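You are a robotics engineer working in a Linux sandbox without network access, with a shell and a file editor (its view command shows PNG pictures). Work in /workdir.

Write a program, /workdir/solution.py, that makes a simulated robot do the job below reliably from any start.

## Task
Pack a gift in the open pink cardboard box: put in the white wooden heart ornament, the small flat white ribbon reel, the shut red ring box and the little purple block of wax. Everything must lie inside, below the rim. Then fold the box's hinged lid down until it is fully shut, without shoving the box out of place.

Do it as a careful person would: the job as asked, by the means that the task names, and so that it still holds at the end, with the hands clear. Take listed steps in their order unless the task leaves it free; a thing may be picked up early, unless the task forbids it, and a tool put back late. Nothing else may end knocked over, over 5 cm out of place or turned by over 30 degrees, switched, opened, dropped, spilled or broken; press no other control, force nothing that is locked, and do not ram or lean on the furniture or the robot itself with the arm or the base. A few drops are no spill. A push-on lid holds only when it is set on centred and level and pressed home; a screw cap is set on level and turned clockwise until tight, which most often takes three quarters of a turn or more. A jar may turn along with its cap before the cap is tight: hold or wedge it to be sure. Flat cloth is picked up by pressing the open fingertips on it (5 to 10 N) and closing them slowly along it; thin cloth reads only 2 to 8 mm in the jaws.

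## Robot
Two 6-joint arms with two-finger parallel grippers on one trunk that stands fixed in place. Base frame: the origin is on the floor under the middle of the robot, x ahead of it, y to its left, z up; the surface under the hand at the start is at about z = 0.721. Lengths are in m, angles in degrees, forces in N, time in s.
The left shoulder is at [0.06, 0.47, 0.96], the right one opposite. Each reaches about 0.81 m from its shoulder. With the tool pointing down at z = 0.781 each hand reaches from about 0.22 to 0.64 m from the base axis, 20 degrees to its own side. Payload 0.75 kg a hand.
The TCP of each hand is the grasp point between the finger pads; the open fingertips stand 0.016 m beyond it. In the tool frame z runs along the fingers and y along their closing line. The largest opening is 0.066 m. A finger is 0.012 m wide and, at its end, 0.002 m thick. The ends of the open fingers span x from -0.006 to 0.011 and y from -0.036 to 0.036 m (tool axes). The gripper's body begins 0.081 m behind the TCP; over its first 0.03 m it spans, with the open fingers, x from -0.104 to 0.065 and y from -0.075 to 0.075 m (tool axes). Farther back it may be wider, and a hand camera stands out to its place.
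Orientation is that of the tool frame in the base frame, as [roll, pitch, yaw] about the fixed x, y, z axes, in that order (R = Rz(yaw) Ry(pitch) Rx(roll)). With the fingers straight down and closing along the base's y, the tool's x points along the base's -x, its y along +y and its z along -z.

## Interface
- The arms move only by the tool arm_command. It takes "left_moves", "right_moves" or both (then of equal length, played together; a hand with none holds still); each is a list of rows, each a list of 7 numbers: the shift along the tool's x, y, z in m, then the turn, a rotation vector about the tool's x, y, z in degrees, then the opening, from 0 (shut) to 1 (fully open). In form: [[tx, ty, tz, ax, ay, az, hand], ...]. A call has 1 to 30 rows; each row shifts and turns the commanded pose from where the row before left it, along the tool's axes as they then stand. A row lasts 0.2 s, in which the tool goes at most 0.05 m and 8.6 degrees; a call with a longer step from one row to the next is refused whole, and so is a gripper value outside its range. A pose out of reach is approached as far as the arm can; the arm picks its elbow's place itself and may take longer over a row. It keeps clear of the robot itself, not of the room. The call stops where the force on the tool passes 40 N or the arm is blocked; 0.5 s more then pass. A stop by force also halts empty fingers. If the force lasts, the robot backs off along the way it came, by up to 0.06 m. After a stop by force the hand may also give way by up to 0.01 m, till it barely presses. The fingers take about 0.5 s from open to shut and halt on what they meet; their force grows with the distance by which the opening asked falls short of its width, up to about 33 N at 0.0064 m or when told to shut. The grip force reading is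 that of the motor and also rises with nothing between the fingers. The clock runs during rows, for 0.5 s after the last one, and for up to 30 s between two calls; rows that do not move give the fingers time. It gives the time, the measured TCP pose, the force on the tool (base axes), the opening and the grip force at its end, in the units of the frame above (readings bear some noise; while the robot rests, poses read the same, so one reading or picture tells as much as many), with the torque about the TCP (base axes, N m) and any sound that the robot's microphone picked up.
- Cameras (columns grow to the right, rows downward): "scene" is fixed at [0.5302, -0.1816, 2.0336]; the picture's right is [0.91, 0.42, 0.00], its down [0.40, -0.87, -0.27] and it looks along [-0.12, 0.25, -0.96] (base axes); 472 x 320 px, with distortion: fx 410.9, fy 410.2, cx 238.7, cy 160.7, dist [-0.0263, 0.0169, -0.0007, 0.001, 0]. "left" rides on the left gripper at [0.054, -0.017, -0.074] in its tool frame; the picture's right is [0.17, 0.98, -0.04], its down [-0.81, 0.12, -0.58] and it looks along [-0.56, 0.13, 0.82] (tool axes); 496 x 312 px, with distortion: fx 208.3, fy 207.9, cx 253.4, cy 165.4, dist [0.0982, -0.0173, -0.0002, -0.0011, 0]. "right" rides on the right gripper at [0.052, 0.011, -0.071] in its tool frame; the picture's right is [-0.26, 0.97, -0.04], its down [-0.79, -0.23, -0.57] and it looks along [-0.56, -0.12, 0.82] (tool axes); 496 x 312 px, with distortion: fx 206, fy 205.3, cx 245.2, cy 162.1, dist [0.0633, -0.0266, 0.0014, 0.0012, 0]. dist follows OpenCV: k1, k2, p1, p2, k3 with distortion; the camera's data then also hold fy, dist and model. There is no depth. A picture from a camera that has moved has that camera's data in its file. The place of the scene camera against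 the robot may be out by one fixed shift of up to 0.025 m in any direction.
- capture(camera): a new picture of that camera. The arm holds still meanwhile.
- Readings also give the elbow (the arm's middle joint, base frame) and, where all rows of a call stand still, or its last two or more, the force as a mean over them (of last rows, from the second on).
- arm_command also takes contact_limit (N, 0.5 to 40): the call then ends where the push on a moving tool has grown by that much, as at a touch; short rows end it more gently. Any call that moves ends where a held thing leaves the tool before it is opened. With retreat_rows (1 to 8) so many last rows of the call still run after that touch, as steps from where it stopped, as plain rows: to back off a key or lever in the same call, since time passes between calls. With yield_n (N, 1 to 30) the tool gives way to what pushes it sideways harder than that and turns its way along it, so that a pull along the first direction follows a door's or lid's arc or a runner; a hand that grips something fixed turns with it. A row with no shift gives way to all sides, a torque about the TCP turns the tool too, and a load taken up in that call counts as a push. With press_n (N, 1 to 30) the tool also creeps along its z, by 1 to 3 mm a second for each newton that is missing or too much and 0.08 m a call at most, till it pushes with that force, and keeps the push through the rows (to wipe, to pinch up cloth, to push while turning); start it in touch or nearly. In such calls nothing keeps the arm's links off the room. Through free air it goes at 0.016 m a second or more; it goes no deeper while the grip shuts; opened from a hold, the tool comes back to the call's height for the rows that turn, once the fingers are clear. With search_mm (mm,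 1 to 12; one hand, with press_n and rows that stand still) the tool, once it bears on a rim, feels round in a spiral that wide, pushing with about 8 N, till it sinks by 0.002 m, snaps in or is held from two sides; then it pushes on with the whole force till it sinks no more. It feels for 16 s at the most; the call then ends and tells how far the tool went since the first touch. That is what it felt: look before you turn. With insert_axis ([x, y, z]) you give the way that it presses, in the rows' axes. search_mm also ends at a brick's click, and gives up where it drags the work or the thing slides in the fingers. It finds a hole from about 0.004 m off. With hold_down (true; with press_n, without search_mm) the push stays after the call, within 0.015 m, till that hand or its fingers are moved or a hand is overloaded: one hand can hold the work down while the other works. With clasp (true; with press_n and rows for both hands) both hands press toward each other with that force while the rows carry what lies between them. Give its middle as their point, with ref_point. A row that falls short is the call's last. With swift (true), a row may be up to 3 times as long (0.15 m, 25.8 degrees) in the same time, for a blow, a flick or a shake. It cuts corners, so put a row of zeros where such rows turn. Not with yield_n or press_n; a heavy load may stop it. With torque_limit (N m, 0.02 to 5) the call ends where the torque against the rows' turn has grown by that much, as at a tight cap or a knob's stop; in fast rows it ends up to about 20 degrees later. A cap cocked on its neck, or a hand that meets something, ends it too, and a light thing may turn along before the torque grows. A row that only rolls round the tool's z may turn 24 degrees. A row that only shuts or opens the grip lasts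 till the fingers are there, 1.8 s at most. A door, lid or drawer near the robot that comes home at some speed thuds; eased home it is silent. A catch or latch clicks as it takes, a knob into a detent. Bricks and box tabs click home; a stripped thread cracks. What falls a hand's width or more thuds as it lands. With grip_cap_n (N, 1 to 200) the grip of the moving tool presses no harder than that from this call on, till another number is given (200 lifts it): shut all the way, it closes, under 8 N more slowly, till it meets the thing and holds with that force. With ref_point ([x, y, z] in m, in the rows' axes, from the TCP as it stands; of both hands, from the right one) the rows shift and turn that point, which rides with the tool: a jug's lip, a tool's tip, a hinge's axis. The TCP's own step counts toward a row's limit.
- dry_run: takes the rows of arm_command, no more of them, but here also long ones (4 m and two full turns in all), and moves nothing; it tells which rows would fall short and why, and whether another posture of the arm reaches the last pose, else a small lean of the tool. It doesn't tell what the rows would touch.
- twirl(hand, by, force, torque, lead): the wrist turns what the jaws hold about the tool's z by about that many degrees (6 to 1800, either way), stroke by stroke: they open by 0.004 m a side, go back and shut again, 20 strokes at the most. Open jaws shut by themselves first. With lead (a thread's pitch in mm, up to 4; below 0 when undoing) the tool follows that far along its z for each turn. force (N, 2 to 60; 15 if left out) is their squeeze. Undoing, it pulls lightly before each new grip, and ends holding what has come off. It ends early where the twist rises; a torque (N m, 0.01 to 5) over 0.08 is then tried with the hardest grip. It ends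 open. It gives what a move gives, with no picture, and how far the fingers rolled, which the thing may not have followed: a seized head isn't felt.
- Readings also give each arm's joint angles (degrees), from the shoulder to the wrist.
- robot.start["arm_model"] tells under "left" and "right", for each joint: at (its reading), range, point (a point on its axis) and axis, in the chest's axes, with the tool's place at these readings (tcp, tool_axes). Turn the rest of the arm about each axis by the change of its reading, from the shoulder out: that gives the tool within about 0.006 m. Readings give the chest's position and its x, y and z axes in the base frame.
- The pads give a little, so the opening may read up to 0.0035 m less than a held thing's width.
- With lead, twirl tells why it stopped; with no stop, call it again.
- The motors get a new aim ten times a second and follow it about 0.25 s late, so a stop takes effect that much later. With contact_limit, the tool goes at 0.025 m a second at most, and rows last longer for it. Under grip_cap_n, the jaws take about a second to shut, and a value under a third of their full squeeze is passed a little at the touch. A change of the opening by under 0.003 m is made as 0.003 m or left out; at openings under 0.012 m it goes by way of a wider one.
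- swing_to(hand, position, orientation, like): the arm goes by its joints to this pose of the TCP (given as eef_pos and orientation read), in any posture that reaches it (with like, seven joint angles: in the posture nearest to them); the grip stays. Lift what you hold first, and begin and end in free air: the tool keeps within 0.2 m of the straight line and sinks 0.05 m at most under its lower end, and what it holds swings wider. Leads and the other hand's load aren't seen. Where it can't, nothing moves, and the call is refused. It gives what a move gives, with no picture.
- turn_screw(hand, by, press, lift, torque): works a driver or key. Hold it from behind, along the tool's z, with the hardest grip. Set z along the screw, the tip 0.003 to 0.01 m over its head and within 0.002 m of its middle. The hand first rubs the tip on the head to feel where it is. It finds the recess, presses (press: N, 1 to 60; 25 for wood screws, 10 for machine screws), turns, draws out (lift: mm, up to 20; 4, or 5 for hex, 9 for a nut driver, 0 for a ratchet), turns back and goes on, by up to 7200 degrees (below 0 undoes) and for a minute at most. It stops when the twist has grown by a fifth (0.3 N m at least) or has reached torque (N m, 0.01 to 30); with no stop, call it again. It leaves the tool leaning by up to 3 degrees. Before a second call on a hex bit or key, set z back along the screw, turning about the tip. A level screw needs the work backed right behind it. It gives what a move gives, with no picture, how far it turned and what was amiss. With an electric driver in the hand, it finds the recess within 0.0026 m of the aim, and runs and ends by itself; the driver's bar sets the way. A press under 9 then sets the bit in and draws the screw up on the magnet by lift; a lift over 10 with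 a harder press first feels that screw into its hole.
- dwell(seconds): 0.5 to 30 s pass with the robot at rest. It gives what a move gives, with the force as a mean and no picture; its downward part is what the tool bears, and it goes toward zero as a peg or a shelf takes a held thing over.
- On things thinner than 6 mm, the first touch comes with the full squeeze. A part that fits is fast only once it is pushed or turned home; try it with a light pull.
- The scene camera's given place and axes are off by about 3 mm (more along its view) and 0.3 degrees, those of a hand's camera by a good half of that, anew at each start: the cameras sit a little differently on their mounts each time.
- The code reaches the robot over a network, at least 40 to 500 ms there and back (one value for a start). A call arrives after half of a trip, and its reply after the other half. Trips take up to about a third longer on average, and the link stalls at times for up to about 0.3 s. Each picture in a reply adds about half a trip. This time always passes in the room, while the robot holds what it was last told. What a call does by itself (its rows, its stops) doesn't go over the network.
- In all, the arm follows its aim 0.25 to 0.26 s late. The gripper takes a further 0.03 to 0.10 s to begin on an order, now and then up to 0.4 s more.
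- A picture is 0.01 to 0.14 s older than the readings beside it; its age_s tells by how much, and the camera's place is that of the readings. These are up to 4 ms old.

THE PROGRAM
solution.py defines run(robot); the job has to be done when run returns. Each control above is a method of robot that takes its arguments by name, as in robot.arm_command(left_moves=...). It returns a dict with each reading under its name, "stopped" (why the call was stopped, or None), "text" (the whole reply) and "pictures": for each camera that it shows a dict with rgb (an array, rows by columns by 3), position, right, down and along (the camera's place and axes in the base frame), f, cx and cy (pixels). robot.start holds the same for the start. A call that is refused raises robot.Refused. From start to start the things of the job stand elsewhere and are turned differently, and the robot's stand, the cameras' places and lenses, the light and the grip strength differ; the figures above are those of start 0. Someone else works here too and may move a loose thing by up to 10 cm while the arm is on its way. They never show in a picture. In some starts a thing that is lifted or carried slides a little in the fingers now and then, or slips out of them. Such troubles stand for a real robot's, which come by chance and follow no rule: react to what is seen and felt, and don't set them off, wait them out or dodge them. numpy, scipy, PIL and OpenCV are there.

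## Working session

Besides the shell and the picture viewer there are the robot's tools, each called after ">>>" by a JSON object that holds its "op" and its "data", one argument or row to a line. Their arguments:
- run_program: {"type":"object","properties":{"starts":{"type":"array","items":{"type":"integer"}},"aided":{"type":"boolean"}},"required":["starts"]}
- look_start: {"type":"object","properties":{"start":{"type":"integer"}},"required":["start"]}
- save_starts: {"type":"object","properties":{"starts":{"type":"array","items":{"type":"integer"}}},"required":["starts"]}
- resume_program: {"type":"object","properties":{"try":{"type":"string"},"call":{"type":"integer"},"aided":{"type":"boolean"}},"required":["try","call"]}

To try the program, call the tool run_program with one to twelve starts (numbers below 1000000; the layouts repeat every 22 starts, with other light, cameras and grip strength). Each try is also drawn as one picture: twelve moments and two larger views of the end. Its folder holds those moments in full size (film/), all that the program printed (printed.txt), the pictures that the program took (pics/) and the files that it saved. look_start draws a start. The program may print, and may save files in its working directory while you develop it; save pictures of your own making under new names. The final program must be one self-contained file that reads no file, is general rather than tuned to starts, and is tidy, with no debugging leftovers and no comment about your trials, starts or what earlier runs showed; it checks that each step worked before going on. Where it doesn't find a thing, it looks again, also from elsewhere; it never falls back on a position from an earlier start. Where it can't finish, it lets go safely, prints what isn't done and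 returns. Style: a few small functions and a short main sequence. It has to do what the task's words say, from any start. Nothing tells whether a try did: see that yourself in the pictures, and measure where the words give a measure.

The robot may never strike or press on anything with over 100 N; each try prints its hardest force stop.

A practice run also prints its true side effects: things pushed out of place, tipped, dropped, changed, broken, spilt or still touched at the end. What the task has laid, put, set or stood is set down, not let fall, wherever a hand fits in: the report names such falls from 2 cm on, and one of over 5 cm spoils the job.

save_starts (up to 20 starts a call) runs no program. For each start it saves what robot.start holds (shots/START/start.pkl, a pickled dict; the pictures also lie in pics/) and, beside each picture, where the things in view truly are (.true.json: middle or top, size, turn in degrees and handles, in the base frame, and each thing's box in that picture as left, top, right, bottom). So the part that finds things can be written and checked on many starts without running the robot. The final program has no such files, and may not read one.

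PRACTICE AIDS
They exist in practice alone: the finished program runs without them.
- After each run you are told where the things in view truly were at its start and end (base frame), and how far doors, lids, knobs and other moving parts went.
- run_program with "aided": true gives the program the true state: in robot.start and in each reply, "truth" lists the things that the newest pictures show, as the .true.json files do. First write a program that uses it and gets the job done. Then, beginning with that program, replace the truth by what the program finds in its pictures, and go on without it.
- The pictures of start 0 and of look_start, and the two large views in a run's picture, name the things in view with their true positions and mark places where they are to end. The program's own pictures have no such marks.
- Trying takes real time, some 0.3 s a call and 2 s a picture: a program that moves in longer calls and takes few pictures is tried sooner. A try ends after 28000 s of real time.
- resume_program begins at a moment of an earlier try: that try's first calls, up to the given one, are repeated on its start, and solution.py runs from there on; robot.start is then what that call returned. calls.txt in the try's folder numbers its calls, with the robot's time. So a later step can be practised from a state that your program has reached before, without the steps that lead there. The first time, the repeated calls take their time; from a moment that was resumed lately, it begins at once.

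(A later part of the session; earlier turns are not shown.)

View /workdir/view/a.png

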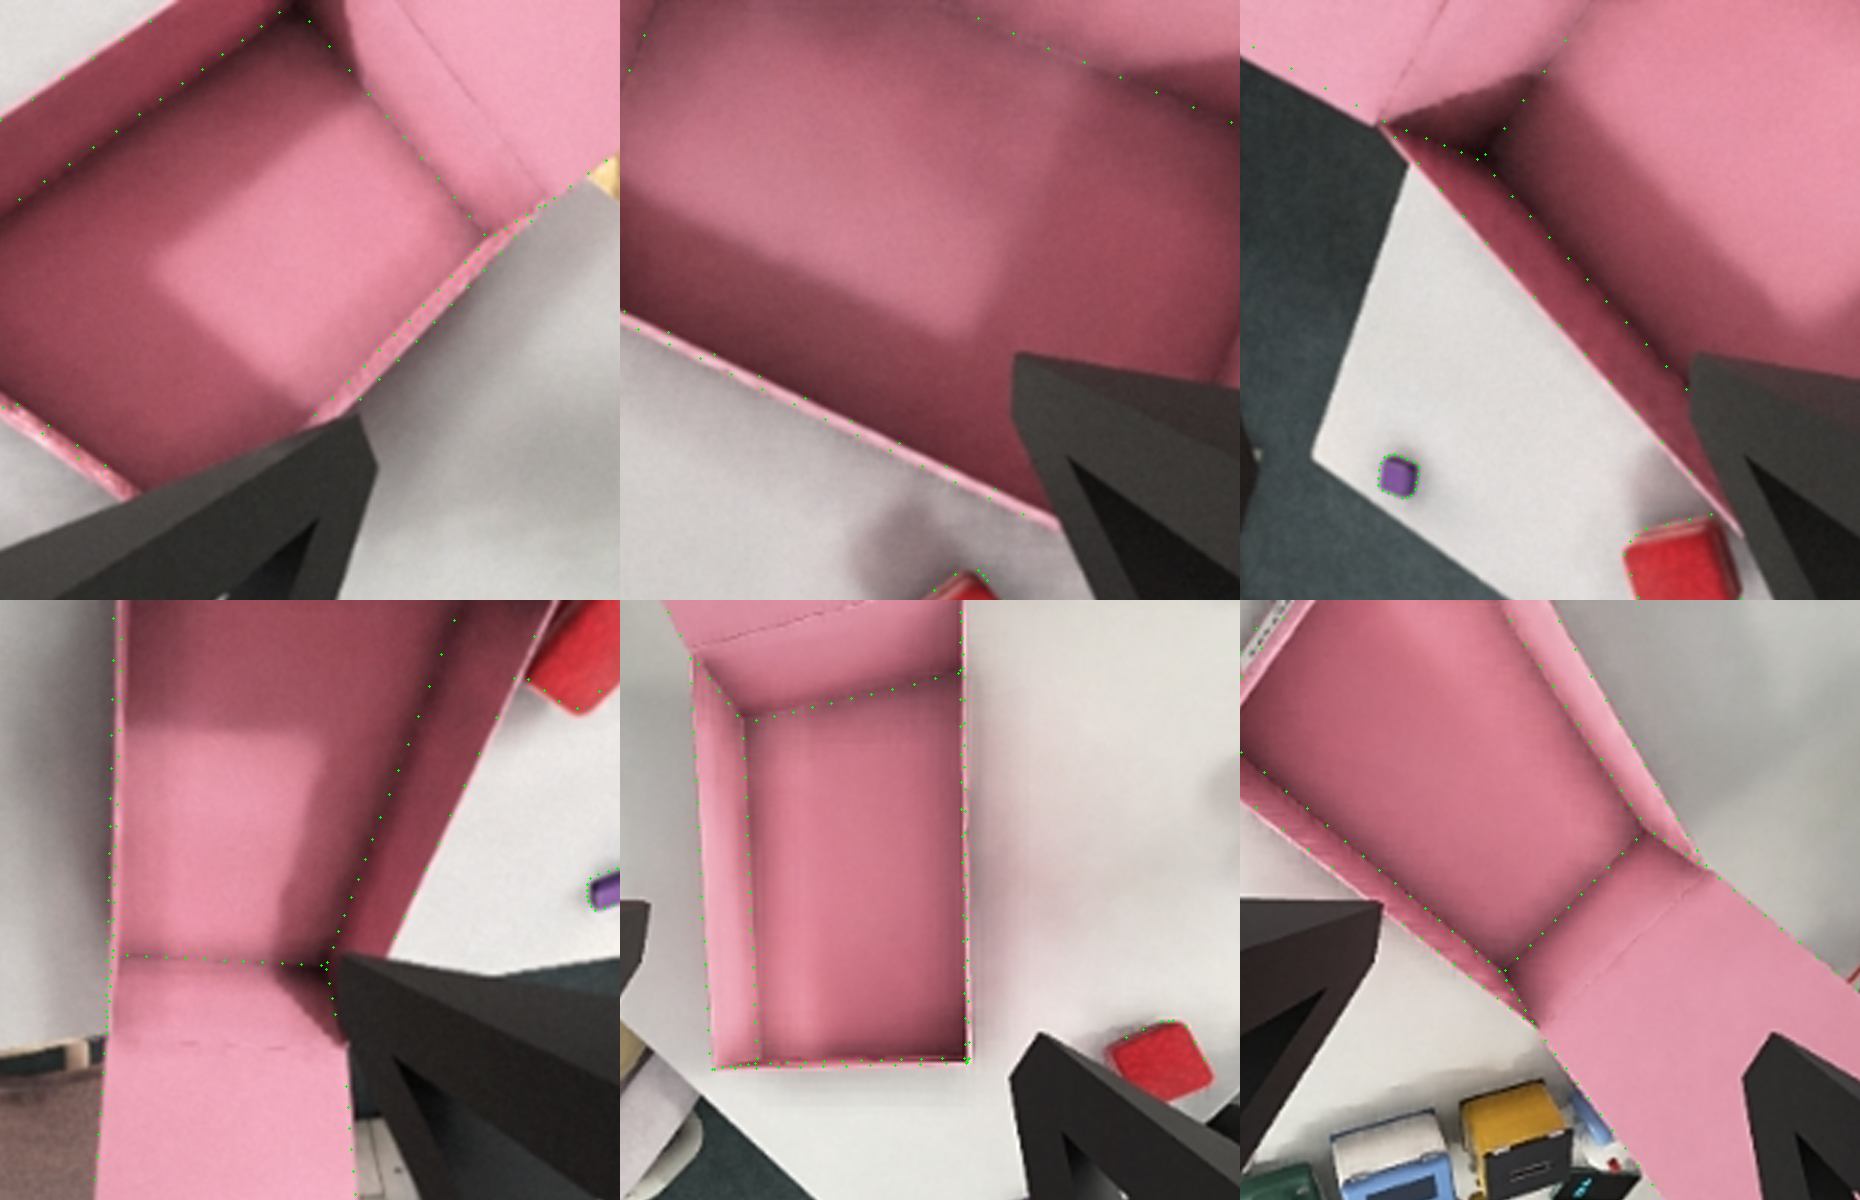

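```bash
cd /workdir; ls; ls exp tools runs; cat exp/base.py exp/kin.py exp/col.py
```

```text
exp
pics
runs
shots
solution.py
start0
tools
view
exp:
base.py
col.py
e1.py
e2.py
e3.py
e4.py
kin.py

runs:
003_start0
004_start0
005_start0
006_start13
006_start14
006_start17
006_start3
007_start13
007_start17
007_start3

tools:
common.py
crops.py
mont.py
study.py
study2.py
study3.py
summ.py
import numpy as np, pickle, cv2, time
from scipy.spatial.transform import Rotation as Rot
np.set_printoptions(precision=4,suppress=True,linewidth=200)
LOG=[]
def eul(R): return Rot.from_matrix(R).as_euler('xyz',degrees=True)
def rv(v): return Rot.from_rotvec(np.radians(v)).as_matrix()
def down(yaw=0,tilt=0,az=0):
    R=rv([0,0,yaw])@np.diag([-1.,1,-1])
    return rv(tilt*np.array([np.sin(np.radians(az)),-np.cos(np.radians(az)),0]))@R
class Arm:
    def __init__(s,robot,side):
        s.robot=robot;s.side=side;s.read(robot.start);s.cp=s.p.copy();s.cR=s.R.copy();s.grip=1.0
    def read(s,r):
        s.r=r;s.p=np.array(r[s.side+'_eef_pos']);s.R=Rot.from_euler('xyz',r[s.side+'_orientation'],degrees=True).as_matrix()
        s.q=np.array(r[s.side+'_joint angles']);s.F=np.array(r[s.side+'_force']);s.w=r[s.side+'_grip_width']
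    def rows(s,p,R,step=0.045,turn=8,grip=None,base=None):
        p0,R0=base or (s.cp,s.cR)
        g=s.grip if grip is None else grip
        w=Rot.from_matrix(R0.T@R).as_rotvec()
        n=int(max(1,np.ceil(np.linalg.norm(p-p0)/step),np.ceil(np.degrees(np.linalg.norm(w))/turn)))
        out=[];Rc=R0
        for i in range(n):
            out.append([*(Rc.T@(p-p0)/n),*np.degrees(w/n),g]);Rc=Rc@Rot.from_rotvec(w/n).as_matrix()
        return [[float(x) for x in r] for r in out]
    def go(s,p,R=None,step=0.045,grip=None,tag='',meas=False,**kw):
        p=np.array(p,float);R=s.cR if R is None else R
        rows=s.rows(p,R,step,grip=grip,base=(s.p,s.R) if meas else None)
        if grip is not None: s.grip=grip
        for i in range(0,len(rows),30):
            r=s.robot.arm_command(**{s.side+'_moves':rows[i:i+30]},**kw);s.read(r)
            if r['stopped']: break
        s.cp,s.cR=p,R
        print(f"{tag} t={r['t']:.1f} {s.side} cmd",p,'err mm',np.round((s.p-p)*1e3,1),'rot',np.round(np.degrees(Rot.from_matrix(s.R@R.T).as_rotvec()),1),'F',s.F,'w',s.w,'q',s.q,'stop',r['stopped'],list(r.get('pictures',{})))
        return r
def snap(robot,cam,tag=''):
    r=robot.capture(camera=cam);LOG.append((tag,cam,r));return r
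def save():
    pickle.dump(LOG,open('log.pkl','wb'))
SH={'left':np.array([.06,.47,.96]),'right':np.array([.06,-.47,.96])}
L1,L2,L3,OFF=np.hypot(.3,.05955),.3,.1997,np.arctan2(.05955,.3)
RT=np.array([[0,0,1.],[0,1,0],[-1,0,0]])
def ra(i,a):
    a=np.asarray(a,float);R=np.zeros(a.shape+(3,3));j,k=(i+1)%3,(i+2)%3
    R[...,i,i]=1;R[...,j,j]=R[...,k,k]=np.cos(a);R[...,k,j]=np.sin(a);R[...,j,k]=-np.sin(a);return R
def fk(side,q):
    q=np.radians(q);B=ra(2,q[...,0]);E=SH[side]+L1*(B@ra(1,q[...,1]+OFF))[...,2]
    F=B@ra(1,q[...,1]+q[...,2]-np.pi/2);W=E+L2*F[...,0];R=F@ra(0,q[...,3])@ra(1,q[...,4])@ra(0,q[...,5])@RT
    return W+L3*R[...,2],R
def ik(side,p,R):
    d=p-L3*R[...,2]-SH[side];D=np.linalg.norm(d,axis=-1);q1=np.arctan2(d[...,1],d[...,0])
    up=np.arcsin(d[...,2]/D)+np.arccos(np.clip((L1**2+D**2-L2**2)/(2*L1*D),-1,1))
    bend=np.arccos(np.clip((D**2-L1**2-L2**2)/(2*L1*L2),-1,1));q2=np.pi/2-up-OFF;q3=bend+OFF
    M=np.swapaxes(ra(2,q1)@ra(1,q2+q3-np.pi/2),-1,-2)@R@RT.T
    return np.degrees(np.stack([q1,q2,q3,np.arctan2(M[...,1,0],-M[...,2,0]),np.arccos(np.clip(M[...,0,0],-1,1)),np.arctan2(M[...,0,1],M[...,0,2])],-1))
def jgo(A,q,grip=None,step=0.04,tag='',still=0,**kw):
    q0=ik(A.side,A.cp,A.cR);q=np.array(q,float)
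    P,R=fk(A.side,np.linspace(q0,q,40))
    n=int(np.ceil(max(1,np.linalg.norm(np.diff(P,axis=0),axis=1).max()*39/step,np.degrees(Rot.from_matrix(np.swapaxes(R[:-1],1,2)@R[1:]).magnitude()).max()*39/8)))
    P,R=fk(A.side,np.linspace(q0,q,n+1));P[0],R[0]=A.cp,A.cR
    if grip is not None: A.grip=grip
    rows=[[*map(float,R[i].T@(P[i+1]-P[i])),*map(float,np.degrees(Rot.from_matrix(R[i].T@R[i+1]).as_rotvec())),A.grip] for i in range(n)]+[[0]*6+[A.grip]]*still
    for i in range(0,len(rows),30):
        r=A.robot.arm_command(**{A.side+'_moves':rows[i:i+30]},**kw);A.read(r)
        if r['stopped']: break
    A.cp,A.cR=P[-1],R[-1];qm=ik(A.side,A.p,A.R)
    extra=[l for l in r['text'].split('\n') if not l.startswith(('t:','left_','right_','chest')) and 'joints allow' not in l]
    LOG.append((tag,'move',dict(side=A.side,q0=q0,qc=q,qm=qm,r=r)))
    if tag: print(f"{tag} t={r['t']:.1f} q",q.round(1),'dq',(qm-q).round(2),'mm',((A.p-A.cp)*1e3).round(1),'F',A.F,'w',A.w,extra)
    if 'commanded pose is now the measured' in r['text']: A.cp,A.cR=A.p.copy(),A.R.copy()
    return r
def pgo(A,p,R=None,**kw): return jgo(A,ik(A.side,np.array(p,float),A.cR if R is None else R),**kw)
def hull_pts():
    P=[[x,y,z] for x in(-.03,.03) for y in np.linspace(-.075,.075,5) for z in(-.075,-.1)]+[[0,y,.016] for y in(-.036,.036)]+[[0,y,-.03] for y in(-.06,.06)]
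    P+=[[.065,0,-.07],[-.105,0,-.095],[-.105,0,-.135],[0,0,-.15],[0,0,-.2],[0,0,-.24]]
    return np.array(P)
def safe(side,Q,T,zmin):
    p,R=fk(side,Q);X=p[:,None]+np.einsum('nij,kj->nki',R,hull_pts())
    q=np.radians(Q);E=SH[side]+L1*(ra(2,q[:,0])@ra(1,q[:,1]+OFF))[...,2];W=p-L3*R[...,2]
    X=np.concatenate([X,E[:,None]+np.linspace(0,1,6)[None,:,None]*(W-E)[:,None]],1)
    l=T['shoe box lid'];pv=np.array(l['pivot']);a=np.array(l['axis']);a/=np.linalg.norm(a);u=np.array(l['handles'][0])-pv;u/=np.linalg.norm(u);n=np.cross(a,u)
    loc=(X-pv-u*.145)@np.array([a,u,n]).T
    d=np.linalg.norm(np.maximum(np.abs(loc)-[.09,.145,.03],0),axis=-1)
    low=np.where((X[...,1]<-.2)&(X[...,0]>.2),1.0,zmin)
    return (d.min(1)>.06)&(X[...,2]>low).all(1)&(p[:,0]>.15)
```

```bash
cd /workdir; cat tools/common.py tools/study.py; cat shots/0/pics/000_scene.true.json | head -c 5000
```

```text
import json,pickle,numpy as np,cv2
def load(s):
    d=pickle.load(open(f'/workdir/shots/{s}/start.pkl','rb'))
    return d
def truth(s,cams=('scene','left','right')):
    th={}
    for c in cams:
        for t in json.load(open(f'/workdir/shots/{s}/pics/000_{c}.true.json'))['things']:
            th.setdefault(t['name'],t)
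    return th
def layout(s):
    th=truth(s%22)
    if s%22+22<40:
        for k,v in truth(s%22+22).items(): th.setdefault(k,v)
    return th
def proj(p,P):
    R=np.array([p['right'],p['down'],p['along']])
    q=(np.asarray(P,float)-p['position'])@R.T
    x=q[...,0]/q[...,2];y=q[...,1]/q[...,2]
    k1,k2,p1,p2,k3=p['dist'];r2=x*x+y*y
    d=1+k1*r2+k2*r2*r2+k3*r2**3
    return np.stack([p['f']*(x*d+2*p1*x*y+p2*(r2+2*x*x))+p['cx'],p['fy']*(y*d+p1*(r2+2*y*y)+2*p2*x*y)+p['cy']],-1)
import sys; sys.path.insert(0,'/workdir/tools')
from common import *
from scipy.spatial.transform import Rotation as Rot
from scipy.optimize import least_squares
from scipy.ndimage import map_coordinates
np.set_printoptions(precision=4,suppress=True,linewidth=200)
def tool_of(r,side): return np.array(r[side+'_eef_pos']),Rot.from_euler('xyz',r[side+'_orientation'],degrees=True).as_matrix()
def seg(a,b,step=0.008):
    a=np.array(a,float);b=np.array(b,float);n=max(2,int(np.linalg.norm(b-a)/step));t=(np.arange(n)+.5)/n
    return a+t[:,None]*(b-a),np.tile((b-a)/np.linalg.norm(b-a),(n,1))
def box_parts(th,flap=0.03,ext=0.003):
    b=th['shoe box'];l=th['shoe box lid'];c=np.array(b['centre']);pv=np.array(l['pivot']);z0=b['foot_top_z'][0]
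    f=c-pv;f[2]=0;f/=np.linalg.norm(f);ax=np.array(l['axis']);ax=ax/np.linalg.norm(ax)
    a=np.cross(f,[0,0,1]);a*=np.sign(a@ax);a=(a+ax);a/=np.linalg.norm(a);f=np.cross([0,0,1],a)*np.sign(np.cross([0,0,1],a)@f)
    c=np.array([c[0],c[1],z0]);Z=np.array([0,0,1.])
    C=lambda i,j,k:c+a*.09*i+f*.145*j+Z*.095*k
    ring=[(1,1),(1,-1),(-1,-1),(-1,1)]
    plates=[];edges=[]
    for p,q in zip(ring,ring[1:]+ring[:1]):
        plates.append((C(*p,0),C(*q,0)-C(*p,0),Z*.095));edges+=[(C(*p,0),C(*q,0)),(C(*p,0),C(*p,1))]
        if not(p[1]==q[1]==-1): edges.append((C(*p,1),C(*q,1)))
    an=np.radians(l['now']);u=f*np.cos(an)+Z*np.sin(an);n=f*np.sin(an)-Z*np.cos(an);h=c-f*.145+Z*.096
    Ln=.29+ext
    plates+=[(h-a*.09,a*.18,u*Ln),(h-a*.09+u*Ln,a*.18,n*flap)]
    for s in(-1,1): edges+=[(h+s*a*.09,h+s*a*.09+u*Ln),(h+s*a*.09+u*Ln,h+s*a*.09+u*Ln+n*flap)]
    edges+=[(h-a*.09+u*Ln,h+a*.09+u*Ln),(h-a*.09+u*Ln+n*flap,h+a*.09+u*Ln+n*flap)]
    S=[seg(*e) for e in edges]
    return np.vstack([s[0] for s in S]),np.vstack([s[1] for s in S]),plates
def hidden(P,cam,plates):
    h=np.zeros(len(P),bool);d=cam-P
    for o,a,b in plates:
        n=np.cross(a,b);t=((o-P)@n)/(d@n+1e-12);X=P+t[:,None]*d-o
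        u=X@a/(a@a);v=X@b/(b@b)
        h|=(t*np.linalg.norm(d,axis=1)>0.003)&(t<1)&(u>0)&(u<1)&(v>0)&(v<1)
    return h
def round_box(t,cam,half,rad,H,edge):
    c=np.array(t['centre']);z0=t['foot_top_z'][0];y=np.radians(t['yaw']);R=Rot.from_rotvec([0,0,y]).as_matrix()
    c=np.array([c[0],c[1],z0]);v=R.T@(cam-c-[0,0,H/2]);v/=np.linalg.norm(v)
    e1=np.cross(v,[0.01,0.02,1]);e1/=np.linalg.norm(e1);e2=np.cross(v,e1)
    k=np.array([[i,j,l] for i in(-1,1) for j in(-1,1) for l in(-1,1)])
    dirs=Rot.random(600,random_state=0).apply([0,0,1])
    hz=dirs*[1,1,0];hz/=np.linalg.norm(hz,axis=1)[:,None]
    pts=np.sign(dirs)*[half-rad,half-rad,H/2-edge]+hz*(rad-edge)+dirs*edge+[0,0,H/2]
    W=c+pts@R.T
    q=(W-cam);q2=np.stack([q@(R@e1),q@(R@e2)],1)/(-q@(R@v))[:,None]
    idx=cv2.convexHull(q2.astype(np.float32),returnPoints=False)[:,0]
    poly=W[idx];L=np.r_[0,np.cumsum(np.linalg.norm(np.roll(poly,-1,0)-poly,axis=1))];s=np.linspace(0,L[-1],40,endpoint=False)
    i=np.searchsorted(L,s,'right')-1;d=np.roll(poly,-1,0)[i]-poly[i];n=np.linalg.norm(d,axis=1)[:,None]
    return poly[i]+d/n*(s-L[i])[:,None],d/n
def scene_edges(th,cam,**kw):
    P,T,pl=box_parts(th,**kw);Ps=[P];Ts=[T]
    if 'wax melt' in th: a,b=round_box(th['wax melt'],cam,.012,.004,.014,.003);Ps.append(a);Ts.append(b)
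    if 'ring box' in th: a,b=round_box(th["ring box"],cam,.024,.006,.035,.005);Ps.append(a);Ts.append(b)
    if 'ribbon reel' in th:
        t=np.linspace(0,2*np.pi,40,endpoint=False);c=np.array(th['ribbon reel']['centre'])+[0,0,.007]
        Ps.append(c+.028*np.c_[np.cos(t),np.sin(t),0*t]);Ts.append(np.c_[-np.sin(t),np.cos(t),0*t])
    P=np.vstack(Ps);T=np.vstack(Ts);k=~hidden(P,cam,pl)
    return P[k],T[k]
def finger_mask(p,tp,tR,w):
    m=np.zeros(p['rgb'].shape[:2],np.uint8)
    Rc=np.array([p['right'],p['down'],p['along']])
    for s in(-1,1):
        pts=np.array([[x,s*(w/2+y),z] for z,xs,ys in[(.017,(-.006,.007),(-.001,.003)),(-.03,(-.02,.024),(0,.024)),(-.058,(-.024,.032),(0,.03))] for x in xs for y in ys])
        q=(tp+pts@tR.T-p['position'])@Rc.T;q[:,2]=np.maximum(q[:,2],.004)
        uv=q[:,:2]/q[:,2:]*p['f']*1.02+[p['cx'],p['cy']]
        cv2.fillConvexPoly(m,cv2.convexHull(uv.astype(np.int32)),1)
    return cv2.dilate(m,np.ones((9,9),np.uint8))>0
def moved(p,x,about):
    q=dict(p);R=Rot.from_rotvec(x[:3]).as_matrix()
    for k in('right','down','along'): q[k]=R@p[k]
    q['position']=about+R@(p['position']-about)+x[3:6];return q
def feat(p):
    f=np.log(cv2.GaussianBlur(p['rgb'].astype(np.float32),(0,0),0.7)+15)
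    return np.dstack([f.mean(2)*.6,2.5*(f[...,0]-f[...,1]),1.5*(f[...,2]-f[...,1])])
def usable(p,P,mask):
    Rc=np.array([p['right'],p['down'],p['along']]);q=(P-p['position'])@Rc.T
    uv=proj(p,P);H,W=mask.shape
    ok=(q[:,2]>.02)&(np.hypot(q[:,0],q[:,1])<1.6*q[:,2])&(uv[:,0]>3)&(uv[:,0]<W-4)&(uv[:,1]>3)&(uv[:,1]<H-4)
    ok[ok]=~mask[uv[ok,1].astype(int),uv[ok,0].astype(int)];return ok
def normals(p,P,T):
    uv=proj(p,P);t=proj(p,P+T*1e-3)-uv;t/=np.linalg.norm(t,axis=1)[:,None]+1e-9
    return uv,np.c_[-t[:,1],t[:,0]]
def fit_cam(p,th,tp,mask,sp=0.01,x0=None,**kw):
    F=feat(p);gx=cv2.Sobel(F,-1,1,0)/8;gy=cv2.Sobel(F,-1,0,1)/8
    P,T=scene_edges(th,p['position'],**kw)
    if usable(p,P,mask).sum()<25: return None
    if x0 is None:
        E=[]
        for a in np.arange(12)*np.pi/12:
            s=np.linalg.norm(gx*np.cos(a)+gy*np.sin(a),axis=2)-np.linalg.norm(-gx*np.sin(a)+gy*np.cos(a),axis=2);s=np.maximum(s,0);s=s/(s+.03);s[mask]=0
            E.append(cv2.GaussianBlur(cv2.dilate(s,np.ones((3,3))),(0,0),2))
        E=np.array(E);best=(-1,None);g=np.radians(np.arange(-7,7.1,1.0))
        ok=usable(p,P,mask&False);Pk=P[ok][::2];uv,n=normals(p,Pk,T[ok][::2]);k=np.round(np.arctan2(n[:,1],n[:,0])/np.pi*12).astype(int)%12
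        J=np.stack([(proj(moved(p,np.eye(6)[i]*1e-3,tp),Pk)-uv)*1e3 for i in range(6)],-1)
        gt=np.array([-.012,0,.012])
        X=np.stack(np.meshgrid(g,g,g,gt,gt,gt),-1).reshape(-1,6)
        U=np.round(uv+np.einsum('nij,mj->mni',J,X)).astype(int)
        sc=E[k,np.clip(U[...,1],0,mask.shape[0]-1),np.clip(U[...,0],0,mask.shape[1]-1)].mean(1)*(1-.02*(X[:,3:]**2).sum(1)/.012**2)
        x=X[sc.argmax()]
    else: x=x0
    for rad in(6,4,3,2,2):
        q=moved(p,x,tp);P,T=scene_edges(th,q['position'],**kw);ok=usable(q,P,mask);P=P[ok];T=T[ok]
        if len(P)<20: return None
        uv,n=normals(q,P,T);s=np.arange(-rad,rad+.01,.25);U=uv[:,None]+s[None,:,None]*n[:,None]
        g=np.sqrt(sum((map_coordinates(gx[...,c],[U[...,1],U[...,0]],order=1)*n[:,:1]+map_coordinates(gy[...,c],[U[...,1],U[...,0]],order=1)*n[:,1:])**2 for c in range(3)))
        j=(g*np.exp(-.3*(s/rad)**2)).argmax(1);gm=g[np.arange(len(j)),j];w=gm/(gm+.03)*(j>0)*(j<len(s)-1);tg=uv+s[j][:,None]*n
        f=lambda x:np.r_[((proj(moved(p,x,tp),P)-tg)*n).sum(1)*w,x[3:]/sp*.7,x[:3]/.08*.7]
        r=least_squares(f,x,loss='cauchy',f_scale=.7,x_scale=[.01]*3+[.003]*3);x=r.x
    cov=np.linalg.inv(r.jac.T@r.jac)
    global COV;COV=cov
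    return x,np.sqrt(np.diag(cov)),len(P),np.mean((np.abs(s[j])<1)&(gm>.015)),P
def draw(p,P,mask=None,z=2):
    im=cv2.resize(p['rgb'][:,:,::-1],None,fx=z,fy=z,interpolation=cv2.INTER_CUBIC)
    for u in proj(p,P): cv2.circle(im,(int((u[0]+.5)*z),int((u[1]+.5)*z)),1,(0,255,0),-1)
    if mask is not None:
        cs,_=cv2.findContours(cv2.resize(mask.astype(np.uint8),None,fx=z,fy=z),0,1);cv2.drawContours(im,cs,-1,(255,0,0),1)
    return im
if __name__=='__main__':
    log=pickle.load(open(sys.argv[1],'rb'));th=layout(0);ims=[]
    for i,(tag,c,r) in enumerate(log):
        if c=='left' and not tag.startswith('shut'):
            rd=log[i-1][2];tp,tR=tool_of(rd,c);p=r['pictures'][c];m=finger_mask(p,tp,tR,rd[c+'_grip_width'])
            o=fit_cam(p,th,tp,m)
            if o is None: continue
            x,sd,n,inl,P=o
            print(tag,'rot',np.degrees(x[:3]).round(1),'tool',np.degrees(tR.T@x[:3]).round(1),'mm',(x[3:]*1e3).round(1),'sd',np.degrees(sd[:3]).round(1),(sd[3:]*1e3).round(1),n,round(inl,2),rd[c+'_joint angles'])
            ims.append(draw(moved(p,x,tp),P,m,1))
    ims+=[ims[0]*0]*4
    cv2.imwrite('view/a.png',np.vstack([np.hstack(ims[i:i+4]) for i in range(0,len(ims)-4,4)]))
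{"time_s": 0.0, "things": [{"name": "heart ornament", "centre": [0.322, -0.046, 0.763], "size": [0.094, 0.022, 0.083], "yaw": -33.0, "tilt": 0, "foot_top_z": [0.721, 0.804], "box": [189, 189, 209, 218]}, {"name": "shoe box", "centre": [0.645, 0.192, 0.769], "size": [0.18, 0.29, 0.095], "yaw": 164.0, "tilt": 0, "foot_top_z": [0.721, 0.816], "box": [272, 124, 380, 235]}, {"name": "ribbon reel", "centre": [0.294, 0.062, 0.728], "size": [0.056, 0.056, 0.014], "yaw": 72.0, "tilt": 0, "foot_top_z": [0.721, 0.735], "box": [199, 165, 216, 182]}, {"name": "ring box", "centre": [0.426, 0.257, 0.731], "size": [0.048, 0.048, 0.02], "yaw": 92.0, "tilt": 0, "foot_top_z": [0.721, 0.741], "box": [260, 136, 277, 147]}, {"name": "wax melt", "centre": [0.308, 0.285, 0.728], "size": [0.024, 0.024, 0.014], "yaw": -173.0, "tilt": 0, "foot_top_z": [0.721, 0.735], "box": [236, 113, 244, 121]}, {"name": "shoe box lid", "centre": [0.599, 0.032, 0.967], "handles": [[0.593, 0.01, 1.104]], "moves": "turns", "axis": [0.96, -0.27, 0.0], "pivot": [0.605, 0.053, 0.817], "now": 98.0, "shut_open": [0.0, 105.0], "box": [272, 173, 342, 233]}, {"name": "punch lever", "centre": [0.34, -0.246, 0.919], "handles": [[0.341, -0.274, 0.948]], "moves": "turns", "axis": [1.0, 0.03, 0.0], "pivot": [0.337, -0.147, 0.83], "now": -0.0, "shut_open": [0.0, 35.0], "box": [148, 231, 190, 288]}, {"name": "punch ram", "centre": [0.339, -0.197, 0.81], "moves": "slides", "axis": [0.0, 0.0, -1.0], "now": -0.0, "shut_open": [0.0, 0.016]}]}
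```

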